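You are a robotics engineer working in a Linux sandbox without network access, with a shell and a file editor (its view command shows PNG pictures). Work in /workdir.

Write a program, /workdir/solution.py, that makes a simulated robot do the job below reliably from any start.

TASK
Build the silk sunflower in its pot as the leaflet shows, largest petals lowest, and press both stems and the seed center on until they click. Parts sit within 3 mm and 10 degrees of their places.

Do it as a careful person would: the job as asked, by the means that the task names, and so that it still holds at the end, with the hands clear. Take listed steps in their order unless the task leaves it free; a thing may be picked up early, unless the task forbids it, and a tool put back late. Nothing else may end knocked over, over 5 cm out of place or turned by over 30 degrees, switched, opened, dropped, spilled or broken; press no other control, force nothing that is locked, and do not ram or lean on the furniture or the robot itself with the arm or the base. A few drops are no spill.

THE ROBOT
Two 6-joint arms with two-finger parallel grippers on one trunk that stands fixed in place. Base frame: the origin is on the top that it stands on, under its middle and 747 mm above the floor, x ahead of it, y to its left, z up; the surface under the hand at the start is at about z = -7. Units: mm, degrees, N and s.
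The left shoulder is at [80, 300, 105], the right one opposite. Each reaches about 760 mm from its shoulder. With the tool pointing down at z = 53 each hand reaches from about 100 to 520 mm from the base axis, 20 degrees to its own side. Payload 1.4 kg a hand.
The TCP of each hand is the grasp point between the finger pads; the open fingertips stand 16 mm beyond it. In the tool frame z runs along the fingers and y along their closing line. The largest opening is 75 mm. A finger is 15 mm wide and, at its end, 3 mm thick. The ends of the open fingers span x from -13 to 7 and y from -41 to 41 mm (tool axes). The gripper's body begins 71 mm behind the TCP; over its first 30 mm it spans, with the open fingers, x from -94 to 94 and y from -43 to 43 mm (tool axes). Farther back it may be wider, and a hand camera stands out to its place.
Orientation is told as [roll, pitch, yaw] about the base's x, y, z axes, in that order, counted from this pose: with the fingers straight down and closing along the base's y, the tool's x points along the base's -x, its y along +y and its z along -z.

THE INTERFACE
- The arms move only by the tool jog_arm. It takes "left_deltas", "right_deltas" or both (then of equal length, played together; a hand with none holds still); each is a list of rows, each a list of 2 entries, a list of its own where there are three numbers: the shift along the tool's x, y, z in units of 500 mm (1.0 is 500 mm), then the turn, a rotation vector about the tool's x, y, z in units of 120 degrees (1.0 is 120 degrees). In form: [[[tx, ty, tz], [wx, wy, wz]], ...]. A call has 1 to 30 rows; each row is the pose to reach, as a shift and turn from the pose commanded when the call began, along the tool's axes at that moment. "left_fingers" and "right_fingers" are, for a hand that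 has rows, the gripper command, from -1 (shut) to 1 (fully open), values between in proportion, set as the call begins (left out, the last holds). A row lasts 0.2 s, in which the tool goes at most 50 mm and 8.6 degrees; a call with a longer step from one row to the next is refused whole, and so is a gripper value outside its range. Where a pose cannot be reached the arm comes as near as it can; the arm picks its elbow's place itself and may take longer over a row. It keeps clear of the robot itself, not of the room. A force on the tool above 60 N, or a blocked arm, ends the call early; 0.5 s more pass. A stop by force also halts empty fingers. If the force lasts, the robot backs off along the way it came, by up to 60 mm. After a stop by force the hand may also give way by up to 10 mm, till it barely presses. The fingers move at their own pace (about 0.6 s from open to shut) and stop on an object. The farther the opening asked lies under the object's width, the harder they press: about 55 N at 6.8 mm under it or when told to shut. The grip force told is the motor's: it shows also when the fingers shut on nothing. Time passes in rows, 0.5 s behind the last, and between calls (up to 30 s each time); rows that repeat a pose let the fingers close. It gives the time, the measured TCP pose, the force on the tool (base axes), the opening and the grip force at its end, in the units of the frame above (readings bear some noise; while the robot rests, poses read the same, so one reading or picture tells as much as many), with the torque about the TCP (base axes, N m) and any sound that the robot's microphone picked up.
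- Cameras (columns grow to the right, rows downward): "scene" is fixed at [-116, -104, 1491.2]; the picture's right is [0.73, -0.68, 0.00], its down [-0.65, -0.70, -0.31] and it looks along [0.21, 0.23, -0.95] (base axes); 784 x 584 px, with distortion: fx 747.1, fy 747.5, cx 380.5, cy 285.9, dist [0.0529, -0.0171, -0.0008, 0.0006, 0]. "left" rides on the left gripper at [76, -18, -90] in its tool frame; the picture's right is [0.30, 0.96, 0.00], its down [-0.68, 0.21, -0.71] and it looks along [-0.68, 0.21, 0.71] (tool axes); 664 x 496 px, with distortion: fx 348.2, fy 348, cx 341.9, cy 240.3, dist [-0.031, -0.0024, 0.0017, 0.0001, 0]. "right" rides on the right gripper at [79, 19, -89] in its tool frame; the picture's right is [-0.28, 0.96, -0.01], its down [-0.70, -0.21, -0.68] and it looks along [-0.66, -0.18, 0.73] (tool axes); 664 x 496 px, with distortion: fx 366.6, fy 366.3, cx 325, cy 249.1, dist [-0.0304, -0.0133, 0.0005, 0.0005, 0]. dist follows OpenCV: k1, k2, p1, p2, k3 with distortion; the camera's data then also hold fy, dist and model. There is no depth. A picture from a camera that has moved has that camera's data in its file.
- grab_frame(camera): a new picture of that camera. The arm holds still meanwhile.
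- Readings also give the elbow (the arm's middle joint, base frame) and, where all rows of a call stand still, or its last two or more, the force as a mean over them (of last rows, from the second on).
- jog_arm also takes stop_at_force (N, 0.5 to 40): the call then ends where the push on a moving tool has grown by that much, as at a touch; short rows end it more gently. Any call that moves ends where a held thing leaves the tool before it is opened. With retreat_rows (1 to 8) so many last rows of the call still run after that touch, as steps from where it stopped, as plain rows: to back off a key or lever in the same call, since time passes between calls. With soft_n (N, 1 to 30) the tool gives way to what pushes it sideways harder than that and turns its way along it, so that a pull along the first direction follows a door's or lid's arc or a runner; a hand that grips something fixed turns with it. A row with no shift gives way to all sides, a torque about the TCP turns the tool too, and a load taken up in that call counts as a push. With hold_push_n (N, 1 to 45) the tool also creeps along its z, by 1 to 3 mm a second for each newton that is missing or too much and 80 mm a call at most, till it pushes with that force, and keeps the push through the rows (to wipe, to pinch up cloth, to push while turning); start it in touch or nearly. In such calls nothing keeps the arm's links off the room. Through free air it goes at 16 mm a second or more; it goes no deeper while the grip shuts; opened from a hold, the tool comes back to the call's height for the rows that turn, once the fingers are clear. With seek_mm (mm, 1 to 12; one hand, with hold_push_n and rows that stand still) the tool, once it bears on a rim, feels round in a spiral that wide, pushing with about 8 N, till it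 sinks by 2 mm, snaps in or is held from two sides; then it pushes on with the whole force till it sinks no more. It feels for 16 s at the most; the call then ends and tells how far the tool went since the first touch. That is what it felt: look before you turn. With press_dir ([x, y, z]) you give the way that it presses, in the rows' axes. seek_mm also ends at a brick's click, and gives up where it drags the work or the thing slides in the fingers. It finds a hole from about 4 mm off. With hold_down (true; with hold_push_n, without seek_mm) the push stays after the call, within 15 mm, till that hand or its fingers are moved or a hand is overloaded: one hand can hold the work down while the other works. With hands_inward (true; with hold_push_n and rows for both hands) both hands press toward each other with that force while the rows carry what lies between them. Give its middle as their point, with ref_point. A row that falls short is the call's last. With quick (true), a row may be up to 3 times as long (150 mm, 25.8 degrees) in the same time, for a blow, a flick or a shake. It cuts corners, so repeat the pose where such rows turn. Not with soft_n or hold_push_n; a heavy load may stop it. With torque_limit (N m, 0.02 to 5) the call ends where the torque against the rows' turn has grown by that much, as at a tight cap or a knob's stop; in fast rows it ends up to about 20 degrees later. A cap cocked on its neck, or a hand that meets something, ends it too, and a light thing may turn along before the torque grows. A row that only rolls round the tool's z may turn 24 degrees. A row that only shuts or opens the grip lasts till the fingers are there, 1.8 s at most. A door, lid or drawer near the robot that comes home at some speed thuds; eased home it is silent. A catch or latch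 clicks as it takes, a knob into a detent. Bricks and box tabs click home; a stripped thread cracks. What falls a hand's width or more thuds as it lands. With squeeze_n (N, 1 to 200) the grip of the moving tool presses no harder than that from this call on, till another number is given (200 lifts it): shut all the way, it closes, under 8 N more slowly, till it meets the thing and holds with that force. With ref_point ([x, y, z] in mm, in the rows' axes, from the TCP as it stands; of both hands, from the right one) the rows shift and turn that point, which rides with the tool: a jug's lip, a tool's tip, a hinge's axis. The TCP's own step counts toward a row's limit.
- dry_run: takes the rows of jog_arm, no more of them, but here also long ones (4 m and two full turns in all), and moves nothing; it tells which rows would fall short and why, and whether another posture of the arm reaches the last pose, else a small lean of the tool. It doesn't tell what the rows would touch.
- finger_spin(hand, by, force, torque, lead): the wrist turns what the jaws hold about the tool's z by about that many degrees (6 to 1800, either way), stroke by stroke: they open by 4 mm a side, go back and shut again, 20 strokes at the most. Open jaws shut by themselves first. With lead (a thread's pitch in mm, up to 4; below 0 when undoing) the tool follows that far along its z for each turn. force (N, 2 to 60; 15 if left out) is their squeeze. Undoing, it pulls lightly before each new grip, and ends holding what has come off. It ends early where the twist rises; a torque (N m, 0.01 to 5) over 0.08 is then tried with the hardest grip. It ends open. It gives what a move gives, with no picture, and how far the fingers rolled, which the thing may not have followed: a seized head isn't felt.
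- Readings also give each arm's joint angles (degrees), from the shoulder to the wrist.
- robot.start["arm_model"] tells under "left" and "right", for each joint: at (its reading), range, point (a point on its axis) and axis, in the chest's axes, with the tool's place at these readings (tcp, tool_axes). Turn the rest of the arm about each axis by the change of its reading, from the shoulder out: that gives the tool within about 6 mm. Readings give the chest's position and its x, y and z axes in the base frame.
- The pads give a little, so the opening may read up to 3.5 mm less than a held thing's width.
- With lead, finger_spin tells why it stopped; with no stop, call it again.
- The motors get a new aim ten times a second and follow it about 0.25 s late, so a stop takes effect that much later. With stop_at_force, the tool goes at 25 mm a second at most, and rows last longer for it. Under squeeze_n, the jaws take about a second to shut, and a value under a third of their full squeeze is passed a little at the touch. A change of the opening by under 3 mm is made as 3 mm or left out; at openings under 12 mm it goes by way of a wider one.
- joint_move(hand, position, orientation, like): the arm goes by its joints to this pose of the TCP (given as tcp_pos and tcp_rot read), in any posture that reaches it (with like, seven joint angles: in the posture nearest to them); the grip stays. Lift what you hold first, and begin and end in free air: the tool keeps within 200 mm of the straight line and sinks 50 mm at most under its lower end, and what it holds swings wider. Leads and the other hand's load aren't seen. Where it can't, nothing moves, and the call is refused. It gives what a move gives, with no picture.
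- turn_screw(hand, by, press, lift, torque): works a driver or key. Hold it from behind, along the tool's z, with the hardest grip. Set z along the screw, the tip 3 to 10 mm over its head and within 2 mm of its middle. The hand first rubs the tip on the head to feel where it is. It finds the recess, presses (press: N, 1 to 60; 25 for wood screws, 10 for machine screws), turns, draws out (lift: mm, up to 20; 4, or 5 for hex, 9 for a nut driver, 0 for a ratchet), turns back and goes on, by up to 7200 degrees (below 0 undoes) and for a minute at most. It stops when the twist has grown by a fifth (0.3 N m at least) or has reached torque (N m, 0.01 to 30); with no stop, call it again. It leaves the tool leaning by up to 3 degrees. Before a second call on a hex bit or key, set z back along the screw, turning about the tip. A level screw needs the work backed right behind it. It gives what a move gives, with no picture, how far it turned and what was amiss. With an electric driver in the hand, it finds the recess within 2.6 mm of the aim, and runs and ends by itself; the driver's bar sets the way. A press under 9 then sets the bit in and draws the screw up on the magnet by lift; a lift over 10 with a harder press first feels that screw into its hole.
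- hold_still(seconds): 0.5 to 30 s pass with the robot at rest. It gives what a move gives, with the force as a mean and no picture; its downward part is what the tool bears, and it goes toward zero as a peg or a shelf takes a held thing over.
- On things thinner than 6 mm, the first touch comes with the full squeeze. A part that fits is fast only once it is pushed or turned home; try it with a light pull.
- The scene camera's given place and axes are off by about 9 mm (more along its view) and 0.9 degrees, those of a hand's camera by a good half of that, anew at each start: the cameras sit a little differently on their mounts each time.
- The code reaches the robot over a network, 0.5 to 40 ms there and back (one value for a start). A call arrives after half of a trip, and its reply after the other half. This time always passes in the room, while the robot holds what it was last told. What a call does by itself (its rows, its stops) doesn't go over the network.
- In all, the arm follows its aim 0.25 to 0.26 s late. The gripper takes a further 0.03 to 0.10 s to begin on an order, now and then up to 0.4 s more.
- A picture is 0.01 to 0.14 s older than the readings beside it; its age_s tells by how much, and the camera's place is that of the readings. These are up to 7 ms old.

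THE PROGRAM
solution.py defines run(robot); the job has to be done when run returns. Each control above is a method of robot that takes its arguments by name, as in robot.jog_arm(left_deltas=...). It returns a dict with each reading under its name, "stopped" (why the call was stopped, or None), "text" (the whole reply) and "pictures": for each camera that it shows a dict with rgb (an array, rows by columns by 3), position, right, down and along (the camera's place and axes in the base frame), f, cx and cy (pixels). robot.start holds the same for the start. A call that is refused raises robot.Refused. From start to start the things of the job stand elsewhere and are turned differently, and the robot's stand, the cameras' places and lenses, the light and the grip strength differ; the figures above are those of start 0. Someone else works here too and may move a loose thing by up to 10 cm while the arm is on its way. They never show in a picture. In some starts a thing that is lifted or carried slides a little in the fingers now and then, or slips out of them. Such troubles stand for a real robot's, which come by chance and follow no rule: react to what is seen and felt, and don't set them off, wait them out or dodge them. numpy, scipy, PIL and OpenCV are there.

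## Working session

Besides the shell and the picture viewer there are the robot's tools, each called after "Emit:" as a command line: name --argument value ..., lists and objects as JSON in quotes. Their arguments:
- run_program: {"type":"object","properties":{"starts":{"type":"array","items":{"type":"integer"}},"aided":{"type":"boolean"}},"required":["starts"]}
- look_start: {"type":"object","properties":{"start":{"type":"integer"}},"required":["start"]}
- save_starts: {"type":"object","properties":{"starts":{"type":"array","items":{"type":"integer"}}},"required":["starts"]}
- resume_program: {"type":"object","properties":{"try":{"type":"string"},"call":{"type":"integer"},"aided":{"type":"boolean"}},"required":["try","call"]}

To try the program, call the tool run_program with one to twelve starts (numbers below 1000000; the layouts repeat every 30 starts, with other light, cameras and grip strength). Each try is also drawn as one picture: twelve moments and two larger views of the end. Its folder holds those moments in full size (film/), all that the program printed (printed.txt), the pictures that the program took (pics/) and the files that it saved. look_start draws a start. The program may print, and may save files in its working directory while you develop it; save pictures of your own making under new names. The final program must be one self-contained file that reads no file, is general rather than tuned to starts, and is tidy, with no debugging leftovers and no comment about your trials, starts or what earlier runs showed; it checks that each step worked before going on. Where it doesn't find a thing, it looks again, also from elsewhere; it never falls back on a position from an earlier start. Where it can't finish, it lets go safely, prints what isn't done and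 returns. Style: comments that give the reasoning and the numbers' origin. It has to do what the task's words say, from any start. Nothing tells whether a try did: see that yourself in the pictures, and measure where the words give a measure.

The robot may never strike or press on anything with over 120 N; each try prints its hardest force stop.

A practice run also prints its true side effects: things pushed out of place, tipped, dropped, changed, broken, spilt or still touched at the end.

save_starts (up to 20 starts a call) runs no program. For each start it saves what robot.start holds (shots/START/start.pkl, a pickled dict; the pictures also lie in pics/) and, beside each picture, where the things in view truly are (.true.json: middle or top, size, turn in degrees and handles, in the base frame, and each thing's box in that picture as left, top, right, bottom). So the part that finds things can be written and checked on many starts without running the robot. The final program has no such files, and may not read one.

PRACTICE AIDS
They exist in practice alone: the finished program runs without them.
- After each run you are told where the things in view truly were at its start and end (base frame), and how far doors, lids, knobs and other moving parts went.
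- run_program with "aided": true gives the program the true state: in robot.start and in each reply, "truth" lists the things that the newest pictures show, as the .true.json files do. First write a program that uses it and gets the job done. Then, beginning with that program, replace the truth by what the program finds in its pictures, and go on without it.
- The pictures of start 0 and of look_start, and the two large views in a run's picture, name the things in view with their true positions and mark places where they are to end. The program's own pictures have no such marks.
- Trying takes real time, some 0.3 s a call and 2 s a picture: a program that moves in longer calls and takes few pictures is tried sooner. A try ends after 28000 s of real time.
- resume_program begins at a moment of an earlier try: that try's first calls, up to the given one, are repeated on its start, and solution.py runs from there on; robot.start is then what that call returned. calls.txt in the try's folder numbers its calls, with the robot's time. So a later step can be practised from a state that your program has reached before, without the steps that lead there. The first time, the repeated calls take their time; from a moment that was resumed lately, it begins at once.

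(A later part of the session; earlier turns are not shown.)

```bash
cd /workdir; cat dev/src/40_arm.py dev/src/50_view.py dev/src/60_calib.py
```

```text
# ---------------------------------------------------------------------------------------------
# One arm: what its readings mean, and how to bring it somewhere.
# ---------------------------------------------------------------------------------------------
# A link lies at its motor's reading plus an offset (new at each start), a sag under the arm's
# weight and half the gear play behind the last motion. These numbers come from camera fits.
SAG = np.array([0.0, 0.046, 0.055, 0.29, 0.87, 1.0])  # degrees per N m
PLAY = np.array([0.135, 0.015, 0.0, 0.0, 0.06, 0.035])  # degrees; weight holds joints 2 to 4 to one side
FOOT_TILT = np.array([0.0, -1.05, 0.0])  # the first joint's axis leans back against the table
FULL_OPENING = 75.0
ROW_MM, ROW_DEGREES = 32.0, 7.0  # well under the limits of 50 mm and 8.6 degrees
TOUCH_LAG = 1.8  # degrees; friction alone leaves a joint up to 1.3 behind, so this is a push of 2 to 4 N


class Arm:
    def __init__(self, rig, name):
        self.rig, self.name, self.side = rig, name, SIDES[name]
        self.foot = foot_of(self.side)
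        self.offset, self.sag, self.play = np.zeros(6), SAG.copy(), np.zeros(6)
        self.tilt = turn(FOOT_TILT)
        self.reading = None
        self.opening = FULL_OPENING  # as last ordered
        self.held = None  # a Thing in the tool frame
        self.note(rig.robot.start)
        self.command = p, R = forward(self.side, self.reading)
        picture = rig.robot.start["pictures"][name]
        self.told_mount = R.T @ (picture["position"] - p), R.T @ camera_axes(picture)
        self.mount = self.told_mount
        # At rest the arm is folded up and swung outward, clear of the other one's work.
        self.rest = inverse(self.side, self.foot + 230 * level(60 * self.side) + 230 * UP,
                            tool_axes(60 * self.side, 30))

    def note(self, reply):
        """Merge the rounded pose and joint readings, and follow the play in the gears."""
        name = self.name
        q = np.array(reply[name + "_joint angles"], float)[REAL_JOINTS]
        p, R = forward(self.side, q)
        told = Rotation.from_euler("xyz", reply[name + "_tcp_rot"], degrees=True).as_matrix() @ TOOL_DOWN
        misfit = np.r_[reply[name + "_tcp_pos"] - p, turn_of(told @ R.T), np.zeros(6)]
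        q = q + np.linalg.lstsq(np.vstack([jacobian(self.side, q), np.eye(6)]), misfit, rcond=None)[0]
        if self.reading is not None:
            self.play = np.clip(self.play - (q - self.reading), -PLAY, PLAY)
        self.reading = q
        self.force = np.array(reply.get(name + "_mean force", reply[name + "_force"]), float)
        self.width = float(reply[name + "_gripper_width"])

    def true_joints(self, reading, play=0.0):
        return reading + self.offset + self.sag * gravity_torque(self.side, reading) + play

    def reading_for(self, q):
        return 2 * q - self.true_joints(q)

    def pose_at(self, q):
        p, R = forward(self.side, q)
        return (p - self.foot) @ self.tilt.T + self.foot, self.tilt @ R

    @property
    def q(self):
        return self.true_joints(self.reading, self.play)

    @property
    def pose(self):
        return self.pose_at(self.q)

    @property
    def lag(self):
        return inverse(self.side, *self.command) - self.reading

    def point(self, spot):
        p, R = self.pose
        return p + R @ spot

    def solve(self, p, R):
        """True joint angles for tool poses, and the degrees that the motors have left to a stop."""
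        q = inverse(self.side, (p - self.foot) @ self.tilt + self.foot, self.tilt.T @ R)
        q = np.where(np.isnan(q), -360.0, q)
        return q, joint_room(self.reading_for(q))

    def reach(self, p, R):
        q, room = self.solve(p, R)
        if np.min(room) < 0.3:
            raise Trouble("a pose is out of the %s arm's reach" % self.name)
        return q

    def heading(self, point):
        return bearing_of(point - self.foot)

    def load(self):
        return np.zeros((0, 4)) if self.held is None else self.held.balls()

    def hand(self, opening=0.0):
        return np.vstack([hand_balls(max(self.width, self.opening, opening), self.told_mount[0]), self.load()])

    def gaps(self, q, hand, without=()):
        return clearance(self.side, q, hand, self.rig.solids(self, without), self.rig.table)

    def send(self, poses, opening=None, **options):
        """Command tool poses as the motors read them, 30 rows at most."""
        p0, R0 = self.command
        rows = [[(R0.T @ (p - p0) / 500).tolist(), (turn_of(R0.T @ R) / 120).tolist()] for p, R in poses]
        if opening is not None:
            self.opening = min(opening, FULL_OPENING)
            options[self.name + "_fingers"] = 2 * self.opening / FULL_OPENING - 1
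        reply = self.rig.note(self.rig.robot.jog_arm(**{self.name + "_deltas": rows}, **options))
        if reply["stopped"] or "out of reach" in reply["text"]:
            self.command = forward(self.side, self.reading)
            raise Trouble("the %s arm fell short (%s)" % (self.name, reply["stopped"] or "out of reach"))
        self.command = poses[-1]
        # A joint that turned back within the call has its play on the side of its last long stretch.
        joints = inverse(self.side, *map(np.array, zip(*poses)))
        for q in joints:
            self.play = np.where(np.abs(joints[-1] - q) > 1.5, PLAY * np.sign(q - joints[-1]), self.play)

    def drive(self, corners, speed=1.0, opening=None):
        """Go through motor postures, easing in and out, and come to rest."""
        corners = [inverse(self.side, *self.command), *corners]
        fine = np.vstack([between(a, b, 3) for a, b in zip(corners, corners[1:])])
        p, R = forward(self.side, fine)
        turned = norm(turn_of(R[1:] @ R[:-1].transpose(0, 2, 1)))
        effort = np.r_[0, np.cumsum(np.maximum(norm(np.diff(p, axis=0)) / ROW_MM, turned / ROW_DEGREES))] / speed
        pace = np.r_[0.35, 0.8, np.ones(max(int(np.ceil(effort[-1] - 2.15)), 0)), 0.75, 0.25, 0.0]
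        marks = np.cumsum(pace) / pace.sum() * effort[-1]
        poses = list(zip(*forward(self.side, np.stack([np.interp(marks, effort, joint) for joint in fine.T], 1))))
        for first in range(0, len(poses), 30):
            self.send(poses[first:first + 30], opening if first == 0 else None)

    def travel(self, q, opening=None, margin=25.0, without=()):
        """Go to a true posture round whatever is in the way."""
        hand = self.hand(opening or 0.0)
        path = find_path(self.q, q, lambda x: self.gaps(x, hand, without), margin, self.rig.rng)
        self.drive([self.reading_for(q) for q in path], 1.0 if self.held is None else 0.7, opening)
        # Friction leaves the tool to either side of its command, so over many free moves the
        # readings also tell where the command lies.
        (p, R), (p1, R1) = self.command, forward(self.side, self.reading)
        self.command = p + 0.1 * (p1 - p), turn(0.1 * turn_of(R1 @ R.T)) @ R

    def line(self, p, R=None, speed=0.4, opening=None):
        """Go straight to a true tool pose."""
        p0, R0 = self.pose
        turning = np.zeros(3) if R is None else turn_of(R @ R0.T)
        shares = np.linspace(0, 1, int(max(norm(p - p0) / 10, norm(turning) / 5)) + 2)[1:, None]
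        self.drive(self.reading_for(self.reach(p0 + shares * (p - p0), turn(shares * turning) @ R0)), speed, opening)

    def nudge(self, shift):
        p, R = self.pose_at(self.true_joints(inverse(self.side, *self.command)))
        self.send([forward(self.side, self.reading_for(self.reach(p + shift, R)))])

    def centre(self, spot, goal, within=0.45):
        """Bring the tool point `spot` over the goal. The joints stick and slip, so it takes tries."""
        for attempt in range(14):
            error = goal - self.point(spot)
            if norm(error[:2]) < within + 0.03 * attempt and abs(error[2]) < 2.0:
                return
            self.nudge(error * [0.7, 0.7, 0.4])

    def creep(self, spot, goal, step=2.0, slack=0.0):
        """Move `spot` straight down or up to the goal, steering by the readings; False if it is held up.

        Errors under `slack` are let be: once a part is on its peg, the peg knows better.
        """
        way = np.sign(goal[2] - self.point(spot)[2])
        for _ in range(int(abs(goal[2] - self.point(spot)[2]) / step) + 25):
            error = goal - self.point(spot)
            if way * error[2] < 0.6:
                return True
            if np.abs(self.lag).max() > TOUCH_LAG:
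                break
            aside = error[:2] * 0.7 * max(1 - slack / max(norm(error[:2]), 1e-6), 0)
            self.nudge(np.r_[np.clip(aside, -2, 2), way * np.clip(0.6 * way * error[2], 0.8, step)])
        return False

    def relax(self):
        """Take the push off: command the place where the tool is."""
        self.drive([self.reading], 0.4)

    def fingers(self, opening, squeeze=None):
        self.send([self.command] * 7, opening, **({} if squeeze is None else {"squeeze_n": squeeze}))

    def look(self):
        return View(self.rig.robot.grab_frame(camera=self.name)["pictures"][self.name], self)


# ---------------------------------------------------------------------------------------------
# Pictures
# ---------------------------------------------------------------------------------------------
# A whole finger and its carriage as faces n . (x, y from the pad, z) <= d, to tell what they hide.
FINGER_FACES = [np.array([[0, -1, 0, 0], [0, 0, 1, 15], [1, 0, 0.06, 6.8], [-0.8, 0, 0.6, 14], [0, 0.95, 0.3, 7.2]]),
                np.array([[0, 0, 1, -62], [1, 0, 0, 15], [-1, 0, 0, 100]], float)]


def behind_fingers(eye, points, opening, margin=1.2):
    """Whether the fingers cut the lines from the eye to the points (all in the tool frame)."""
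    hidden = np.zeros(points.shape[:-1], bool)
    for sign in (1, -1):
        for faces in FINGER_FACES:
            normals = faces[:, :3] * [1, sign, 1]
            closing = (points - eye) @ normals.T + 1e-9
            share = (faces[:, 3] + margin + faces[:, 1] * opening / 2 - normals @ eye) / closing
            enter, leave = np.where(closing < 0, share, 0).max(-1), np.where(closing > 0, share, 1).min(-1)
            hidden |= np.maximum(enter, 0) < np.minimum(leave, 1)
    return hidden


def camera_axes(picture):
    u, _, v = np.linalg.svd(np.array([picture["right"], picture["down"], picture["along"]], float).T)
    return u @ v


class View:
    """A picture with its lens and its camera's place; for a hand camera, the calibrated place."""

    def __init__(self, picture, arm=None):
        self.rgb = np.ascontiguousarray(picture["rgb"][..., :3], np.uint8)
        self.smooth = cv2.GaussianBlur(self.rgb.astype(np.float32), (0, 0), 0.6)
        self.focal = np.array([picture["f"], picture.get("fy", picture["f"])], float)
        self.centre = np.array([picture["cx"], picture["cy"]], float)
        self.dist = np.array(picture.get("dist", np.zeros(5)), float)
        self.place, self.axes = np.array(picture["position"], float), camera_axes(picture)
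        self.arm = arm
        if arm is not None:
            R = self.axes @ arm.told_mount[1].T
            self.reading = inverse(arm.side, self.place - R @ arm.told_mount[0], R)
            self.play, self.width = arm.play.copy(), arm.width
            self.relocate()

    def relocate(self):
        arm = self.arm
        self.tool = p, R = arm.pose_at(arm.true_joints(self.reading, self.play))
        self.place, self.axes = p + R @ arm.mount[0], R @ arm.mount[1]

    def bend(self, xy):
        k1, k2, p1, p2, k3 = self.dist
        x, y = xy[..., 0], xy[..., 1]
        r2 = np.minimum(x * x + y * y, 2.5)  # the polynomial folds back far outside the picture
        k = 1 + r2 * (k1 + r2 * (k2 + r2 * k3))
        return np.stack([x * k + 2 * p1 * x * y + p2 * (r2 + 2 * x * x),
                         y * k + 2 * p2 * x * y + p1 * (r2 + 2 * y * y)], -1)

    def pixels(self, points):
        c = (points - self.place) @ self.axes
        return self.bend(c[..., :2] / np.maximum(c[..., 2:], 1e-3 * norm(c)[..., None])) * self.focal + self.centre

    def flat(self, pixels):
        """Where a pinhole camera with unit focal length would show these pixels."""
        seen = (np.asarray(pixels, float) - self.centre) / self.focal
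        xy = seen
        for _ in range(6):
            xy = xy + seen - self.bend(xy)
        return xy

    def rays(self, pixels):
        xy = self.flat(pixels)
        return unit(np.concatenate([xy, np.ones_like(xy[..., :1])], -1) @ self.axes.T)

    def on_level(self, pixels, z):
        rays = self.rays(pixels)
        return self.place + rays * ((z - self.place[2]) / np.minimum(rays[..., 2:], -1e-3))

    def inside(self, pixels, border=2):
        high = np.array(self.rgb.shape[1::-1]) - 1 - border
        return np.all((pixels >= border) & (pixels <= high), -1)

    def shows(self, points):
        """Whether points lie in the picture and are not hidden by this hand's fingers."""
        shown = self.inside(self.pixels(points), 5)
        if self.arm is not None:
            p, R = self.tool
            shown &= ~behind_fingers(self.arm.mount[0], (points - p) @ R, self.width)
        return shown

    def zoom(self, point):
        """Pixels per mm at a point."""
        return self.focal[0] / max((point - self.place) @ self.axes[:, 2], 1.0)


# ---------------------------------------------------------------------------------------------
# Calibration. The readings are off by degrees, the fits are a millimetre wide. So each start
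# begins with pictures from many postures; the joint offsets and the cameras' mounts are those
# that make the same specks (leaflet, parts, room) line up in all of them.
# ---------------------------------------------------------------------------------------------
# Spreads of the unknowns: joint offsets, mount shift (mm), mount turn, foot tilt (degrees), sag.
SPREAD = np.array([0.7, 0.5, 0.5, 2.2, 1.2, 2.7] + [5.0] * 3 + [0.4] * 3 + [0.25] * 2 + [0.008, 0.02, 0.04])


def speck_tracks(views):
    """Specks seen in three or more views: view numbers, speck numbers, pinhole coordinates."""
    sift = cv2.SIFT_create(1100, contrastThreshold=0.02)
    found = []
    for view in views:
        keys, looks = sift.detectAndCompute(cv2.cvtColor(view.rgb, cv2.COLOR_RGB2GRAY), None)
        if looks is None:
            keys, looks = [], np.ones((0, 128), np.float32)
        pixels = np.array([key.pt for key in keys]).reshape(-1, 2) - 0.25  # SIFT's doubling shifts them
        found.append((view.flat(pixels), np.sqrt(looks / np.maximum(looks.sum(1, keepdims=True), 1))))
    parent = {}

    def root(node):
        while parent.setdefault(node, node) != node:
            node = parent[node]
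        return node

    for i, (xy_i, looks_i) in enumerate(found):
        for j, (xy_j, looks_j) in enumerate(found[:i]):
            if min(len(xy_i), len(xy_j)) < 20:
                continue
            apart = np.sqrt(np.maximum(2 - 2 * looks_i @ looks_j.T, 0))
            best, two = apart.argmin(1), np.partition(apart, 1, axis=1)
            good = (two[:, 0] < 0.75 * two[:, 1]) & (apart.argmin(0)[best] == np.arange(len(best)))
            good &= norm(xy_i - xy_j[best]) > 0.01  # specks on the fingers ride along
            good = np.flatnonzero(good)
            if len(good) < 16:
                continue
            _, agree = cv2.findEssentialMat(xy_i[good], xy_j[best[good]], np.eye(3), cv2.USAC_ACCURATE,
                                            0.999, 0.8 / views[i].focal[0])
            if agree is not None and agree.sum() >= 14:
                for k in good[agree[:, 0] > 0]:
                    parent[root((i, k))] = root((j, best[k]))
    tracks = {}
    for node in parent:
        tracks.setdefault(root(node), []).append(node)
    tracks = [t for t in tracks.values() if len({i for i, _ in t}) == len(t) >= 3]
    if len(tracks) < 100:
        raise Trouble("too few specks to calibrate the arms")
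    return (np.array([i for t in tracks for i, _ in t]), np.repeat(np.arange(len(tracks)), list(map(len, tracks))),
            np.array([found[i][0][k] for t in tracks for i, k in t]))


def cross_matrix(v):
    return np.cross(np.eye(3), v[..., None, :])


def calibrate(arms, views, tracks=None):
    """Bundle adjustment. Sets the arms' offsets and mounts; gives the well-seen specks' places."""
    which, speck, seen = tracks or speck_tracks(views)
    size, count = len(SPREAD), speck[-1] + 1
    owner = np.array([arms.index(view.arm) for view in views])
    readings, plays = np.array([v.reading for v in views]), np.array([v.play for v in views])
    focal = np.array([view.focal[0] for view in views])[which, None]

    def cameras(x):
        places, axes = np.zeros((len(views), 3)), np.zeros((len(views), 3, 3))
        for k, (arm, part) in enumerate(zip(arms, x)):
            arm.offset, arm.tilt = part[:6].copy(), turn(FOOT_TILT + [*part[12:14], 0])
            arm.sag = SAG + [0, *part[14:], 0, 0]
            arm.mount = arm.told_mount[0] + part[6:9], turn(part[9:12]) @ arm.told_mount[1]
            mine = owner == k
            p, R = arm.pose_at(arm.true_joints(readings[mine], plays[mine]))
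            places[mine], axes[mine] = p + R @ arm.mount[0], R @ arm.mount[1]
        return places, axes

    def by_speck(values):
        return np.add.reduceat(values, np.searchsorted(speck, np.arange(count)))

    x = np.zeros((len(arms), size))
    places, axes = cameras(x)
    # First guess: the depth along a speck's first ray at which its other rays pass nearest.
    rays = unit(np.einsum("nij,nj->ni", axes[which], np.c_[seen, np.ones(len(seen))]))
    first = np.searchsorted(speck, np.arange(count))
    tries = places[which[first], None] + np.geomspace(150, 5000, 40)[:, None] * rays[first, None]
    misses = by_speck(norm(unit(tries[speck] - places[which, None]) - rays[:, None]))
    points = tries[np.arange(count), misses.argmin(1)]

    for step in range(45):
        moves = []
        for k in range(size):
            nudged = cameras(x + 1e-3 * np.eye(size)[k])
            moves.append(np.c_[nudged[0] - places, np.radians(turn_of(nudged[1] @ axes.transpose(0, 2, 1)))] / 1e-3)
        moves = np.stack(moves, -1)
        sight = points[speck] - places[which]
        c = np.einsum("nji,nj->ni", axes[which], sight)
        depth = np.maximum(c[:, 2:], 30)
        error = (c[:, :2] / depth - seen) * focal
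        # Wrong matches lose their say as the tolerance shrinks from 25 px to the specks' own noise.
        weight = 1 / np.sqrt(1 + (norm(error) / max(0.5, 25 * 0.82 ** step)) ** 2) / 0.6
        lens = np.concatenate([np.tile(np.eye(2), (len(c), 1, 1)), -(c[:, :2] / depth)[..., None]], 2)
        d_point = (weight[:, None] * focal / depth)[..., None] * lens @ axes[which].transpose(0, 2, 1)
        d_own = np.concatenate([-d_point, d_point @ cross_matrix(sight)], 2) @ moves[which]
        d_arms = np.concatenate([d_own * (owner[which] == k)[:, None, None] for k in range(len(arms))], 2)
        misfit = (error * weight[:, None])[..., None]
        damping = (3 / norm(points - places.mean(0)))[:, None, None] ** 2 * np.eye(3)
        inverse_point = np.linalg.inv(by_speck(d_point.transpose(0, 2, 1) @ d_point) + damping)
        mixed, pull = by_speck(d_arms.transpose(0, 2, 1) @ d_point), by_speck(d_point.transpose(0, 2, 1) @ misfit)
        prior, flat = np.tile(SPREAD, len(arms)) ** -2.0, d_arms.reshape(-1, x.size)
        normal = flat.T @ flat + np.diag(prior) - (mixed @ inverse_point @ mixed.transpose(0, 2, 1)).sum(0)
        slope = flat.T @ misfit.ravel() + prior * x.ravel() - (mixed @ inverse_point @ pull).sum(0)[:, 0]
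        change = -np.linalg.solve(normal, slope)
        points -= (inverse_point @ (pull + mixed.transpose(0, 2, 1) @ change[:, None]))[..., 0]
        x += change.reshape(x.shape)
        places, axes = cameras(x)

    for view in views:
        view.relocate()
    good = norm(error) < 1.5
    if min(good[owner[which] == k].sum() for k in range(len(arms))) < 300:
        raise Trouble("the pictures do not agree well enough to calibrate the arms")
    spread = np.sqrt(np.trace(inverse_point, axis1=1, axis2=2))
    DEBUG.update(x=x, cov=np.linalg.inv(normal), err=norm(error), which=which)
    return points[(by_speck(good.astype(int)) >= 3) & (spread < 5)]
```

```bash
cd /workdir; cat dev/src/62_edges.py dev/src/64_parts.py dev/src/70_rig.py
```

```text
# ---------------------------------------------------------------------------------------------
# Measuring: a model's edges are drawn into the pictures and moved until they lie on real edges.
# ---------------------------------------------------------------------------------------------
# How much a colour looks like a kind of surface. Only differences across an edge are used, so
# the cameras' colour casts do not matter.
def green(c):
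    return (2 * c[..., 1] - c[..., 0] - c[..., 2]) / (c.sum(-1) + 30) * 2


def pure_green(c):
    return (c[..., 1] - c[..., 0]) / (c.sum(-1) + 30) * 4


def red(c):
    return (c[..., 0] - c[..., 1]) / (c.sum(-1) + 30) * 2


def dark(c):
    return -np.log(c.sum(-1) + 30)


class Edges:
    """Points on a model's edges, with a direction that points outward in the picture.

    `tint` tells what the inner side should look like; None stands for any change of colour.
    """

    def __init__(self, points, tangents, outward, tint):
        self.points, self.tangents, self.outward, self.tint = points, tangents, outward, tint

    def keep(self, chosen):
        return Edges(self.points[chosen], self.tangents[chosen], self.outward[chosen], self.tint)

    def drawn(self, view, p, R):
        """Pixels and their outward normals."""
        points = p + self.points @ R.T
        pixels = view.pixels(points)
        normals = unit(view.pixels(points + 0.2 * self.tangents @ R.T) - pixels)[:, ::-1] * [1, -1]
        side = ((view.pixels(points + 0.2 * self.outward @ R.T) - pixels) * normals).sum(1, keepdims=True)
        return pixels, normals * np.where(side < 0, -1, 1)


def colours_at(view, pixels):
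    flat = pixels.reshape(len(pixels), -1, 2).astype(np.float32)
    return cv2.remap(view.smooth, flat, None, cv2.INTER_LINEAR,
                     borderMode=cv2.BORDER_REPLICATE).reshape(pixels.shape[:-1] + (3,))


def edge_strength(view, pixels, normals, tint):
    """From 0 to 1: how clear an edge of the right kind runs through these pixels."""
    inner, before, behind, outer = (colours_at(view, pixels + k * normals) for k in (-2.0, -0.8, 0.8, 2.0))
    step = norm(before - behind) / np.sqrt(before.mean(-1) + behind.mean(-1) + 30)
    strength = step / (step + 1.0)
    if tint is not None:
        strength = strength * np.clip((tint(inner) - tint(outer)) / 0.08, 0, 1)
    return strength * view.inside(pixels, 3)


def best_shift(view, drawn, reach):
    """The shift of the whole drawing (pixels) that puts most of it on edges."""
    best = np.zeros(2)
    for spacing, count in ((2.0, int(reach / 2) + 1), (0.7, 3)):
        steps = np.arange(-count, count + 1) * spacing
        shifts = best + np.stack(np.meshgrid(steps, steps), -1).reshape(-1, 2)
        score = sum(edge_strength(view, pixels[::2, None] + shifts, normals[::2, None], tint).sum(0)
                    for pixels, normals, tint in drawn)
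        best = shifts[np.argmax(score * (1 - 0.1 * (norm(shifts) / reach) ** 2))]
    return best


def nearest_edges(view, pixels, normals, tint, reach):
    """For each point: the way along its normal to the edge (pixels), and that edge's strength."""
    steps = np.arange(-reach - 0.5, reach + 0.6, 0.5)
    spots = pixels[:, None] + steps[:, None] * normals[:, None]
    along = normals[:, None, ::-1] * [1, -1]
    strength = np.mean([edge_strength(view, spots + k * along, normals[:, None], tint) for k in (-1, 0, 1)], 0)
    peak = (strength * (1 - 0.3 * (steps / reach) ** 2))[:, 1:-1].argmax(1) + 1
    a, b, c = (strength[np.arange(len(peak)), peak + k] for k in (-1, 0, 1))
    fine = np.clip(0.5 * (a - c) / np.minimum(a - 2 * b + c, -1e-6), -1, 1)
    return steps[peak] + 0.5 * fine, b * (b >= np.maximum(a, c) - 0.01)


class Fit:
    """Where a model was found: place, axes and size, and the share of its edges that were seen."""

    def __init__(self, p, R, scale, shares=(0.0,), spread=None):
        self.p, self.R, self.scale, self.shares, self.spread = p, R, scale, shares, spread
        self.share = min(shares)

    @property
    def lean(self):
        return np.degrees(np.arccos(np.clip(self.R[2, 2], -1, 1)))


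def fit_model(model, views, p, R, scale, spread, search=0.0, slack=0.35):
    """Fit a model's pose to all views at once.

    `spread` is how far the guess may be off: three shifts (mm) and three turns (degrees) along
    the guess's own axes, and the scale. `search` (mm) first slides the drawing over each picture.
    `slack` (mm) is how far each picture may be off on its own, for the play in the gears.
    """
    def pose(x):
        return p + R @ x[:3], R @ turn(x[3:6]) * (scale + x[6])

    # Behind the pose come, for each view: its shift, and how much blur swells or shrinks things.
    zooms = [view.zoom(p) for view in views]
    spreads = np.r_[np.maximum(spread, 1e-4), np.ravel([[slack * z + 1e-3] * 2 + [0.3] * 2 for z in zooms])]
    x = np.zeros(len(spreads))
    for reach in (4.0, 3.0, 2.0, 2.0, 1.5):
        rows, misfits, weights, shares = [], [], [], []
        here = pose(x)
        for k, view in enumerate(views):
            groups = [edges.keep(view.shows(here[0] + edges.points @ here[1].T))
                      for edges in model.edges(np.linalg.solve(here[1], view.place - here[0]))]
            groups = [edges for edges in groups if len(edges.points)]
            drawn = [(*edges.drawn(view, *here), edges.tint) for edges in groups]
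            own = slice(7 + 4 * k, 11 + 4 * k)
            shift = best_shift(view, drawn, search * zooms[k]) if search and drawn else x[own][:2]
            seen = []
            for edges, (pixels, normals, tint) in zip(groups, drawn):
                way, strength = nearest_edges(view, pixels + shift, normals, tint, reach)
                slope = np.zeros((len(way), len(x)))
                for i in range(7):
                    nudged = pose(x + 1e-3 * np.eye(len(x))[i])
                    slope[:, i] = ((view.pixels(nudged[0] + edges.points @ nudged[1].T) - pixels) * normals).sum(1) * 1e3
                slope[:, own] = np.c_[normals, np.tile([tint is dark, tint is not dark], (len(way), 1))]
                misfit = way + normals @ shift - slope[:, own] @ x[own]
                rows.append(slope)
                misfits.append(misfit)
                weights.append(np.clip((strength - 0.15) / 0.35, 0, 1))
                seen.append((strength > 0.25) & (np.abs(misfit) < 0.9))
            shares.append(np.concatenate(seen).sum() / max(sum(map(len, seen)), 30) if seen else 0.0)
        if not rows:
            return Fit(p, R, scale)
        slope, misfit, weight = np.vstack(rows), np.concatenate(misfits), np.concatenate(weights)
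        change, tolerance = np.zeros(len(x)), np.geomspace(30 if search else reach, 0.35 * reach, 6)
        for limit in tolerance:
            # Neighbouring points share their errors, so each counts as good to about a pixel.
            w = weight / (1 + ((misfit - slope @ change) / limit) ** 2) ** 2
            normal = slope.T @ (w[:, None] * slope) + np.diag(spreads ** -2.0)
            change = np.linalg.solve(normal, slope.T @ (w * misfit) - x / spreads ** 2)
        x, search = x + change, 0.0
    DEBUG.update(fitx=x)
    return Fit(p + R @ x[:3], R @ turn(x[3:6]), scale + x[6], shares, np.sqrt(np.diag(np.linalg.inv(normal))[:7]))


class Round:
    """A turned part: its profile as (radius, height) from the middle of its top, downward."""

    def __init__(self, profile, tint, rims=(), lowest=-np.inf, spacing=1.0):
        self.profile, self.tint, self.spacing = np.array(profile, float), tint, spacing
        self.rims = rims  # circles on its top: radius, height, tint of the inner side, arc (degrees)
        self.lowest = lowest  # the outline is not looked for below this height

    def above(self, lowest):
        return Round(self.profile, self.tint, self.rims, max(lowest, self.lowest), self.spacing)

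    def covers(self, eye, points):
        """Whether the lines from the eye through the points meet the part."""
        tall = np.diff(self.profile[:, 1]) < 0
        (r0, z0), (r1, z1) = self.profile[:-1][tall].T, self.profile[1:][tall].T
        rays = points - eye
        run = rays[:, None, :2] / np.where(np.abs(rays[:, 2]) < 1e-3, 1e-3, rays[:, 2])[:, None, None]
        start, change = eye[:2] + run * (z0 - eye[2])[:, None], run * (z1 - z0)[:, None]
        a, b = (change ** 2).sum(2) - (r1 - r0) ** 2, (start * change).sum(2) - r0 * (r1 - r0)
        c, u = (start ** 2).sum(2) - r0 ** 2, np.clip(-b / np.maximum(a, 1e-9), 0, 1)
        return (np.minimum(np.minimum(c, a + 2 * b + c), (a * u + 2 * b) * u + c) < 0).any(1)

    def circle(self, eye, radius, z, arc=(0, 180)):
        angles = np.linspace(-180, 180, max(int(6.3 * radius / self.spacing), 30), endpoint=False)
        angles = angles[(np.abs(angles) >= arc[0]) & (np.abs(angles) <= arc[1])] + bearing_of(eye)
        return radius * level(angles) + z * UP, level(angles + 90), level(angles)

    def edges(self, eye):
        parts = [self.circle(eye, r, z)[:2] for r, z in self.profile]
        for (r0, z0), (r1, z1) in zip(self.profile, self.profile[1:]):
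            if z0 - z1 > 3:
                cosine = (r0 + (r1 - r0) * (eye[2] - z0) / (z1 - z0)) / max(norm(eye[:2]), 1e-3)
                shares = np.linspace(0, 1, int((z0 - z1) / self.spacing) + 2)[1:-1, None]
                for sign in (1, -1) if abs(cosine) < 1 else ():
                    out = level(bearing_of(eye) + sign * np.degrees(np.arccos(cosine)))
                    top, bottom = r0 * out + z0 * UP, r1 * out + z1 * UP
                    parts.append((top + shares * (bottom - top), np.tile(unit(bottom - top), (len(shares), 1))))
        points, tangents = (np.vstack(column) for column in zip(*parts))
        across = unit(np.cross(tangents, points - eye))
        one, other = self.covers(eye, points + 0.1 * across), self.covers(eye, points - 0.1 * across)
        outline = Edges(points, tangents, np.where(one[:, None], -across, across), self.tint)
        return ([outline.keep((one != other) & (points[:, 2] > self.lowest))]
                + [Edges(*self.circle(eye, r, z, arc), tint) for r, z, tint, arc in self.rims if eye[2] > z + 5])


# ---------------------------------------------------------------------------------------------
# The parts. Sizes were measured in close pictures and hold for a pot 100 mm wide; the whole kit
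# is scaled by one factor, which is measured on the pot. A part's frame has its origin in the
# middle of its top (of the collar or hub, where it has one).
# ---------------------------------------------------------------------------------------------
class Kind:
    def __init__(self, name, model, tall, length, body, width=0.0, depth=0.0, grips=None, marks=None):
        self.name, self.model = name, model
        self.tall = tall  # its top over the table, as it waits
        self.length = length  # from its top to its bottom, along its axis
        self.body = np.array(body, float)  # upright cylinders round it: x, y, radius, low, high
        self.width, self.depth = width, depth  # where it is gripped: diameter, and fingertips below its top
        self.grips = grips  # allowed bearings of the fingers against its own x; None if it is round
        self.marks = marks  # points on it and beside it that tell which way it faces
        self.reach = (norm(self.body[:, :2]) + self.body[:, 2]).max()


def marks_along(points, aside):
    """Points on a part (weight 1) and beside it (weight -1), for both its mirror halves."""
    on = np.array(points, float)
    marks = np.vstack([np.c_[on, np.ones(len(on))], np.c_[on + aside, -np.ones(len(on))]])
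    return marks


ROUND, NEAR_SIDE, FAR_SIDE = (0, 180), (0, 65), (110, 180)


def collar(tint):
    return Round([(11.4, 0), (11.4, -15.2)], tint, [(6.15, 0, dark, ROUND)], spacing=0.7)


HUB = Round([(11.4, 0), (11.4, -9.8)], None, [(4.1, 0, dark, ROUND), (11.4, 0, None, NEAR_SIDE)], spacing=0.7)
POT = Kind("pot", Round([(50, 0), (50, -12)], None, [(46, 0, green, NEAR_SIDE), (45.7, -3, green, FAR_SIDE),
                                                     (10.1, -0.2, pure_green, ROUND)], -6, 2.0),
           66.7, 66.7, [[0, 0, 50, -66.7, 0]])
# The stems are gripped just over their shoulders, so that they cannot slide up under the press.
LOWER = Kind("lower stem", Round([(2.5, 0), (3.8, -2), (3.8, -13.6), (5.65, -15.6), (5.65, -61), (8.5, -61),
                                  (8.5, -67), (4.7, -67), (4.7, -93), (3.2, -95.3)], green),
             101.0, 95.3, [[0, 0, 8.5, -95.3, 0]], 11.3, 58.0)
UPPER = Kind("upper stem", Round([(2.5, 0), (3.7, -2), (3.7, -54), (7.6, -54), (7.6, -90)], green),
             95.7, 90.0, [[0, 0, 7.6, -90, 0]], 7.4, 51.0)
# The bow's x runs along the loop that is on the right when its tails point at the viewer. It is
# gripped between the loops and above the tails.
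BOW = Kind("bow", collar(red), 15.2, 15.2, [[0, -6, 45, -15.2, 0]], 22.8, 8.0, [-10, 0, 10, 170, 180, 190],
           np.vstack([marks_along([[s * (3 + 19 * u), -11 - 30 * u, -10 - 4.5 * u] for u in np.linspace(0.3, 0.9, 7)]
                                  + [[s * x, 0, -8] for x in (15, 18, 42)], [side * 7, side * s * 6, 0])
                      for s in (1, -1) for side in (1, -1)]))
LEAF = Kind("leaf", collar(green), 15.2, 15.2, [[0, 0, 12, -15.2, 0], [48, 0, 28, -15.2, 0], [75, 0, 17, -15.2, -4]],
            22.8, 11.0, [k + half for half in (0, 180) for k in range(-40, 41, 10)],
            np.vstack([marks_along([[x, s * (y - 3), z] for x, y, z in ((35, 23, -5), (40, 25.5, -5), (46, 26.5, -5.5),
                                                                       (53, 25, -6.5), (60, 22, -7.5), (68, 17.5, -9),
                                                                       (75, 13, -11), (83, 7, -13))], [0, s * 6, 0])
                       for s in (1, -1)]))
CALYX = Kind("calyx", HUB.above(-5), 9.7, 9.5, [[0, 0, 43, -12, -4], [0, 0, 12, -10, 0]], 22.8, 7.0)
LARGE = Kind("large petal ring", HUB, 12.6, 11.4, [[0, 0, 74, -16, -4], [0, 0, 12, -11, 0]], 22.8, 7.5)
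MIDDLE = Kind("middle petal ring", HUB, 13.1, 11.4, [[0, 0, 63, -16, -4], [0, 0, 12, -11, 0]], 22.8, 7.5)
SMALL = Kind("small petal ring", HUB, 11.7, 11.4, [[0, 0, 50, -16, -4], [0, 0, 12, -11, 0]], 22.8, 7.5)
SEED = Kind("seed center", Round([(15.3, 0), (21.2, -2), (24.4, -6.5), (24.7, -19.9)], dark, spacing=1.5),
            20.0, 20.0, [[0, 0, 25, -20, 0]], 49.4, 15.0)
RINGS, STEMS = (LARGE, MIDDLE, SMALL), (LOWER, UPPER)


class Thing:
    """A part and where it is, in the base frame or in a tool frame."""

    def __init__(self, kind, p, R, scale):
        self.kind, self.p, self.R, self.scale = kind, p, R, scale
        self.shown = kind.tall - 35.0 if kind in STEMS else kind.length + 1  # how much of it is in sight
        self.lean = 1.5 if kind in STEMS else 0.4  # how far off upright it may stand, degrees

    def moved(self, p, R):
        """The same thing, seen from a frame in which its present frame has the pose p, R."""
        return Thing(self.kind, p + R @ self.p, R @ self.R, self.scale)

    @property
    def facing(self):
        return bearing_of(self.R[:, 0])

    def on_axis(self, below):
        return self.p - below * self.scale * self.R[:, 2]

    def solids(self):
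        return [Post(self.p + self.R @ [x, y, 0], radius, self.p[2] + low, self.p[2] + high)
                for x, y, radius, low, high in self.kind.body * self.scale]

    def balls(self):
        balls = []
        for x, y, radius, low, high in self.kind.body * self.scale:
            size = min(radius, 9.0)
            for z in np.linspace(low + size, high - size, int((high - low) / 12)) if high - low > 24 else [(low + high) / 2]:
                for out in np.arange(radius - size, -0.1, -2 * size):
                    balls += [[*(np.array([x, y, z]) + out * level(a)), size]
                              for a in np.linspace(0, 360, int(3 * out / size) + 1, endpoint=False)]
        balls = np.array(balls)
        return np.c_[self.p + balls[:, :3] @ self.R.T, balls[:, 3]]


class Rig:
    """Both arms and what is known of the table."""

    def __init__(self, robot):
        self.robot, self.rng = robot, np.random.default_rng(0)
        self.table, self.scale = 0.0, 1.0
        self.fixed = {}  # solids to keep clear of, by name
        self.loose = []  # the parts that still wait
        self.flower = []  # the pot and the parts on it, from the bottom up
        self.clicks = 0
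        self.arms = []
        self.arms = [Arm(self, name) for name in SIDES]

    def note(self, reply):
        for arm in self.arms:
            arm.note(reply)
        self.clicks += "click" in reply["text"]
        return reply

    def other(self, arm):
        return self.arms[1 - self.arms.index(arm)]

    def use(self, arm):
        """One arm works at a time; the other one rests."""
        other = self.other(arm)
        if norm((other.q - other.rest) * JOINT_STRIDE) > 50:
            other.travel(other.rest)
        return arm

    def solids(self, arm, without=()):
        other = self.other(arm)
        middles, radii = arm_balls(other.side, other.rest, hand_balls(FULL_OPENING, other.told_mount[0]))
        return (STAND + [Balls(middles[0], radii + 12)] + list(self.fixed.values())
                + [solid for thing in self.loose + self.flower if thing not in without for solid in thing.solids()])

    def scene(self):
        return View(self.robot.grab_frame(camera="scene")["pictures"]["scene"])
```

```bash
cd /workdir; cat dev/src/72_look.py dev/src/80_pick.py dev/src/85_build.py
```

```text
# ---------------------------------------------------------------------------------------------
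# Close looks
# ---------------------------------------------------------------------------------------------
GOOD_SHARE = 0.42  # a part in plain sight shows 50 to 90 % of its edges, a wrong place under 25 %


class Missing(Trouble):
    """A thing is not where it was thought to be."""

    def __init__(self, thing):
        super().__init__("the %s is not where it was" % thing.kind.name)
        self.thing = thing


def view_posture(arm, middle, size, distance, elevation, before=(), without=()):
    """A posture whose camera has a free sight of a point, from another side than the views `before`.

    `size` is how far the sight has to be free to its sides and up and down.
    """
    rng, count, (eye, axes) = arm.rig.rng, 3000, arm.mount
    yaws = arm.heading(middle) + rng.uniform(-100, 100, count)
    R = tool_axes(yaws, rng.uniform(-15, 50, count))
    flat = rng.uniform([-0.8, -0.6], [0.8, 0.4], (count, 2))
    away = distance * rng.uniform(0.9, 1.0 + rng.uniform(0, 1.2, count))
    p = middle - (R @ (eye + away[:, None] * unit(np.c_[flat, np.ones(count)]) @ axes.T)[..., None])[..., 0]
    q, room = arm.solve(p, R)
    places = p + R @ eye
    across = unit(np.cross(middle - places, UP))
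    keys = middle + np.stack([a * size[0] * across + b * size[1] * UP for a in (1, -1) for b in (1, 0, -1)], 1)
    local = (keys - p[:, None]) @ R
    seen = (local - eye) @ axes
    good = (room > 4) & np.all(np.abs(seen[..., :2]) < [0.84, 0.62] * seen[..., 2:], (1, 2))
    good &= ~behind_fingers(eye, local, FULL_OPENING if arm.held is None else arm.width, 3.0).any(1)
    slope = np.degrees(np.arcsin(unit(places - middle)[:, 2]))
    score = (-3 * away / distance - np.abs(slope - elevation) / 15 - norm(flat) - np.abs(yaws - arm.heading(middle)) / 90
             - norm((q - arm.q) * JOINT_STRIDE) / 500)
    if before:
        apart = np.array([norm(unit(places - middle) - unit(view.place - middle)) for view in before]).min(0)
        score += 6 * np.minimum(apart, 0.8)
    best = np.flatnonzero(good & (slope > 3))
    best = best[np.argsort(-score[best])]
    load, solids = arm.load(), arm.rig.solids(arm, without)
    for chunk in np.array_split(best, len(best) // 60 + 1):
        if not len(chunk):
            break
        free = arm.gaps(q[chunk], arm.hand(FULL_OPENING if arm.held is None else 0.0)) > 16
        rays = unit(local[chunk] - eye)
        past = norm(np.cross(rays[:, :, None], load[:, :3] - eye)) - load[:, 3] - 3
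        free &= np.all((past > 0) | (rays @ (load[:, :3] - eye).T < 0), (1, 2))
        shares = np.linspace(0.05, 0.95, 19)[:, None, None]
        sight = keys[chunk][:, None, [1, 4]] * (1 - shares) + places[chunk][:, None, None] * shares
        free &= np.min([solid.distance(sight).min((1, 2)) for solid in solids], 0) > 0
        if free.any():
            return q[chunk[free.argmax()]]
    raise Trouble("no place to look from")


def fit_thing(thing, views, search, loose=5.0, sizing=0.0):
    spread = [loose, loose, loose, thing.lean, thing.lean, 0, sizing]
    upright = turn([0, 0, thing.facing])
    return fit_model(thing.kind.model.above(-thing.shown), views, thing.p, upright, thing.scale, spread, search)


def facing_in(thing, views, around=180.0):
    """The turn about its axis (degrees) that best lays a leaf's or the bow's marks on its colour."""
    turns = np.arange(-around, around + 0.5, 1.0)
    marks = thing.kind.marks
    points = thing.p + thing.scale * marks[:, :3] @ (thing.R @ turn(np.multiply.outer(turns, UP))).transpose(0, 2, 1)
    score = 0.0
    for view in views:
        coloured = np.clip(thing.kind.model.tint(colours_at(view, view.pixels(points))) / 0.15 - 0.7, 0, 1)
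        score = score + ((coloured - 0.5) * view.shows(points) * marks[:, 3]).sum(1)
    return turns[np.argmax(ndimage.gaussian_filter1d(score, 1.5))]


def measure(arm, thing, count=2, sizing=0.0):
    """Look at a thing from `count` sides and put it where the pictures show it."""
    rig, kind = arm.rig, thing.kind
    half = min(thing.shown, 60.0) / 2 if kind is not POT else 4.0
    size = (45.0 if kind is POT else 26.0 if kind is SEED else 14.0), half + 3
    distance = 165.0 if kind is POT else 140.0
    tried, good = [], []
    while len(good) < count:
        if len(tried) - len(good) >= (3 if good else 2):
            raise Missing(thing)
        q = view_posture(arm, thing.on_axis(half), size, distance, 25.0 if kind in STEMS else 45.0, tried, [thing])
        arm.travel(q, FULL_OPENING if arm.held is None else None)
        tried.append(arm.look())
        fit = fit_thing(thing, good + tried[-1:], 8.0 if good else 18.0, sizing=sizing)
        if fit.share > GOOD_SHARE:
            good.append(tried[-1])
            thing.p, thing.R, thing.scale = fit.p, fit.R, fit.scale
    if kind.marks is not None:
        thing.R = thing.R @ turn([0, 0, facing_in(thing, good)])
    return good


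# ---------------------------------------------------------------------------------------------
# Gripping. The closing line is always level. The arm reaches high or far only with its fingers
# leaning forward, and a part keeps that lean from the table to the flower.
# ---------------------------------------------------------------------------------------------
LEANS, BEARINGS = np.arange(0.0, 51, 5), np.arange(0.0, 360, 10)
TIP_CORNER = np.array([5.9, 0.0, 15.5])  # the lowest corner of a leaning fingertip
SPARE_OPENING = 16.0
HARD_PRESS = 42.0  # N; push fits take up to 38


def grip_pose(thing, yaw, lean):
    """The tool pose that has the thing's axis on the pads, a little ahead of their lowest corner."""
    R = tool_axes(yaw, lean)
    corner = thing.on_axis(thing.kind.depth) - level(yaw) * (5.9 - np.asarray(lean)[..., None] / 12)
    return corner - R @ TIP_CORNER, R


def strongest_press(arm, q, spot):
    """The force straight down (N) at which the motors' aim would reach a joint stop."""
    offsets, motors = push_offsets(arm.side, q, spot, -UP) + 1e-9, arm.reading_for(q)
    return ((np.where(offsets > 0, RANGES[:, 1], RANGES[:, 0]) - motors) / offsets).min(-1)


def ease(arm, thing, rise, without, pressing=False):
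    """For each lean and bearing, how well the arm holds the thing there and `rise` higher; good if > 0."""
    leans, yaws = (a.ravel() for a in np.meshgrid(LEANS, BEARINGS + thing.facing, indexing="ij"))
    p, R = grip_pose(thing, yaws, leans)
    q, room = zip(*(arm.solve(p + z * UP, R) for z in (0, rise / 2, rise)))
    score = np.minimum(np.min(room, 0) - 2.5, 8.0)
    hand = hand_balls(thing.kind.width + SPARE_OPENING, arm.told_mount[0])
    for postures in q:
        open_ = np.flatnonzero(score > 0)
        if len(open_):
            score[open_] = np.minimum(score[open_], (arm.gaps(postures[open_], hand, without) - SAFE_GAP) * 2)
    # Upright fingers straight ahead of the arm are stiffest and best calibrated.
    score *= 1 - 0.3 * np.abs(wrap(yaws - arm.heading(thing.p))) / 180 - 0.3 * np.abs(leans - 15) / 35
    if pressing:
        spot = ((thing.p - p)[:, None] @ R)[:, 0]
        score *= np.clip(strongest_press(arm, q[0], spot) / HARD_PRESS, 0.1, 1)
    return score.reshape(len(LEANS), len(BEARINGS))


def best_grip(kind, here, there):
    """From two tables of ease: the score, the lean, and the bearings at the two places."""
    if kind.grips is None:
        both = np.minimum(here.max(1), there.max(1))
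        row = both.argmax()
        return both[row], LEANS[row], BEARINGS[here[row].argmax()], BEARINGS[there[row].argmax()]
    both = np.where(np.isin(BEARINGS, np.mod(kind.grips, 360)), np.minimum(here, there), -1.0)
    row, column = np.unravel_index(both.argmax(), both.shape)
    return both[row, column], LEANS[row], BEARINGS[column], BEARINGS[column]


def lift_for(kind):
    """How far a thing is lifted straight up: a stem has to leave its 29 mm hole in the block."""
    return 42.0 if kind in STEMS else 35.0


def pick(arm, thing, yaw, lean):
    rig, kind = arm.rig, thing.kind
    width = kind.width * thing.scale
    p, R = grip_pose(thing, yaw, lean)
    arm.travel(arm.reach(p + lift_for(kind) * UP, R), width + 2 * SPARE_OPENING, without=[thing] * (kind in STEMS))
    for height in (lift_for(kind), 0.0):
        # It may have been moved while the hand was on its way, so look once more at each stop.
        spot = R.T @ (thing.p - p)
        if height == 0.0:
            arm.line(p + 14 * UP, R, opening=width + SPARE_OPENING)
            arm.centre(spot, thing.p + 12 * UP, 0.8)
            if not arm.creep(spot, thing.p, 3.0) and arm.point(spot)[2] > thing.p[2] + 2.5:
                arm.line(p + lift_for(kind) * UP, R)
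                raise Missing(thing)
        fit = fit_model(kind.model.above(-thing.shown), [arm.look()], thing.p, thing.R, thing.scale,
                        [0.6, 0.6, 0.3, 0.2, 0.2, 0, 0], 3.0)
        if fit.share < 0.3 or norm(fit.p - thing.p) > 2.5:
            arm.line(p + lift_for(kind) * UP, R)
            raise Missing(thing)
    thing.p = fit.p
    arm.fingers(0.0, 200.0 if kind in (LOWER, UPPER, SEED) else 30.0)
    if not -4.5 < arm.width - width < 2.0:
        arm.fingers(width + SPARE_OPENING)
        arm.line(p + lift_for(kind) * UP, R)
        raise Missing(thing)
    p, R = arm.pose
    rig.loose.remove(thing)
    arm.held = held = thing.moved(-R.T @ p, R.T)
    held.p[1] -= held.on_axis(kind.depth)[1]  # the pads have centred it
    if kind in STEMS:
        arm.creep(held.on_axis(kind.length), thing.on_axis(kind.length) + 32 * thing.R[:, 2], 4.0, 0.5)
    arm.line(p + lift_for(kind) * UP, R)
    check_hold(arm)


def check_hold(arm):
    """See how the part sits in the fingers."""
    held, view = arm.held, arm.look()
    there = held.moved(*view.tool)
    fit = fit_model(held.kind.model, [view], there.p, there.R, held.scale, [0.7, 0.7, 0.7, 1.0, 1.0, 0, 0], 3.0, 0.0)
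    if fit.share < 0.25:
        raise Trouble("the %s is not in the fingers as it was" % held.kind.name)
    p, R = view.tool
    held.p, held.R = R.T @ (fit.p - p), R.T @ fit.R


def let_go(arm, rise):
    """Open the fingers and draw the hand straight up; gives the part as it was left."""
    thing = arm.held.moved(*arm.pose)
    arm.fingers(thing.kind.width * thing.scale + SPARE_OPENING)
    arm.held = None
    p, R = arm.pose
    arm.line(p + rise * UP, R)
    return thing


# ---------------------------------------------------------------------------------------------
# Building
# ---------------------------------------------------------------------------------------------
HOVER = 9.0  # between a part and its peg before the last approach
# How deep the parts that click go over their pegs, or the lower stem into the pot.
CLICK_DEPTH = {LOWER: 28.3, UPPER: 13.6, SEED: 10.0}


def peg_of(rig):
    """What the next part goes onto."""
    return [thing for thing in rig.flower if thing.kind in (POT, *STEMS)][-1]


def seat_of(rig, kind, facing=0.0):
    """The next part as it should sit, and how far it goes down from the top of its peg."""
    peg, below = peg_of(rig), rig.flower[-1]
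    if kind in CLICK_DEPTH:
        depth = CLICK_DEPTH[kind]
    elif below is peg:
        depth = 61.0 if peg.kind is LOWER else 54.0  # down to the stem's shoulder
    else:
        depth = (peg.p[2] - below.p[2]) / rig.scale
    return Thing(kind, peg.on_axis(depth - kind.length), turn([0, 0, facing]), rig.scale), depth * rig.scale


def upright_pose(arm, yaw, lean, top):
    """The tool pose near this bearing and lean that holds the part upright with its top at `top`."""
    R = tool_axes(yaw, lean)
    R = swing(R @ arm.held.R[:, 2], UP) @ R
    return top - R @ arm.held.p, R


def enter(arm, end, mouth, depth):
    """Bring the held part's lower end over a peg's tip (or into a hole) and `depth` past it."""
    rings = [np.zeros(3)] * 2 + [radius * level(a) for radius, step in ((1.3, 90), (2.6, 45))
                                 for a in range(0, 360, step)]
    for aside in rings:
        arm.centre(end, mouth + aside + 4 * UP)
        if arm.creep(end, mouth + aside - depth * UP, 1.5):
            return
        arm.relax()
        p, R = arm.pose
        arm.line(p + mouth + 6 * UP - arm.point(end), R)
    raise Trouble("the %s does not go on" % arm.held.kind.name)


def press(arm, spot):
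    """Push straight down, harder and harder, until it clicks."""
    rig, heard = arm.rig, arm.rig.clicks
    arm.relax()
    for force in np.arange(4.0, HARD_PRESS + 1, 3.0):
        aim = arm.reading + push_offsets(arm.side, arm.q, spot, -force * UP)
        arm.drive([np.clip(aim, RANGES[:, 0], RANGES[:, 1])], 0.5)
        print("   press", force, arm.force.round(1), arm.point(spot).round(1), rig.clicks - heard)
        if rig.clicks > heard:
            break
    arm.relax()
    return rig.clicks > heard


def add(rig, thing, facing=0.0):
    kind = thing.kind
    seat, depth = seat_of(rig, kind, facing)
    pegs = [part for part in rig.flower if part.kind in STEMS]

    def plan(arm):
        return best_grip(kind, ease(arm, thing, lift_for(kind), [thing]),
                         ease(arm, seat, depth + HOVER, pegs, kind in CLICK_DEPTH))

    arm = rig.use(max(rig.arms, key=lambda a: plan(a)[0]))
    measure(arm, thing)
    score, lean, here, there = plan(arm)
    print(kind.name, arm.name, "score %.1f lean %d" % (score, lean), wrap(here + thing.facing), wrap(there + facing))
    if score <= 0:
        raise Trouble("no grip")
    pick(arm, thing, here + thing.facing, lean)
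    peg = peg_of(rig)
    before = peg.p.copy()
    measure(arm, peg)
    print("   peg moved", (peg.p - before).round(2))
    seat, depth = seat_of(rig, kind, facing)
    arm.travel(arm.reach(*upright_pose(arm, there + facing, lean, seat.p + (depth + HOVER) * UP)), without=[peg])
    check_hold(arm)
    end = arm.held.on_axis(kind.length)
    enter(arm, end, peg.p, 5.0)
    goal = seat.on_axis(kind.length)
    arm.creep(end, goal + 6 * UP, 4.0, 0.8)
    done = arm.creep(end, goal - 3 * UP, 2.0, 0.8)
    print("   down", done, (arm.point(end) - goal).round(1), arm.force, "clicks", rig.clicks)
    if kind in CLICK_DEPTH:
        press(arm, end)
        print("   pressed", (arm.point(end) - goal).round(1))
    else:
        arm.relax()
    placed = let_go(arm, depth + HOVER)
    rig.flower.append(placed)
    if kind in STEMS:
        placed.shown, placed.lean = (60.0 if kind is LOWER else 70.0), 0.5
    else:
        placed.lean = 2.0
        peg.shown = (peg.p[2] - placed.p[2]) / rig.scale - 1
    measure(arm, placed)
    print("   sits", (placed.p - seat.p).round(1), "lean %.1f" % np.degrees(np.arccos(placed.R[2, 2])), "facing %.0f" % wrap(placed.facing - facing))
```

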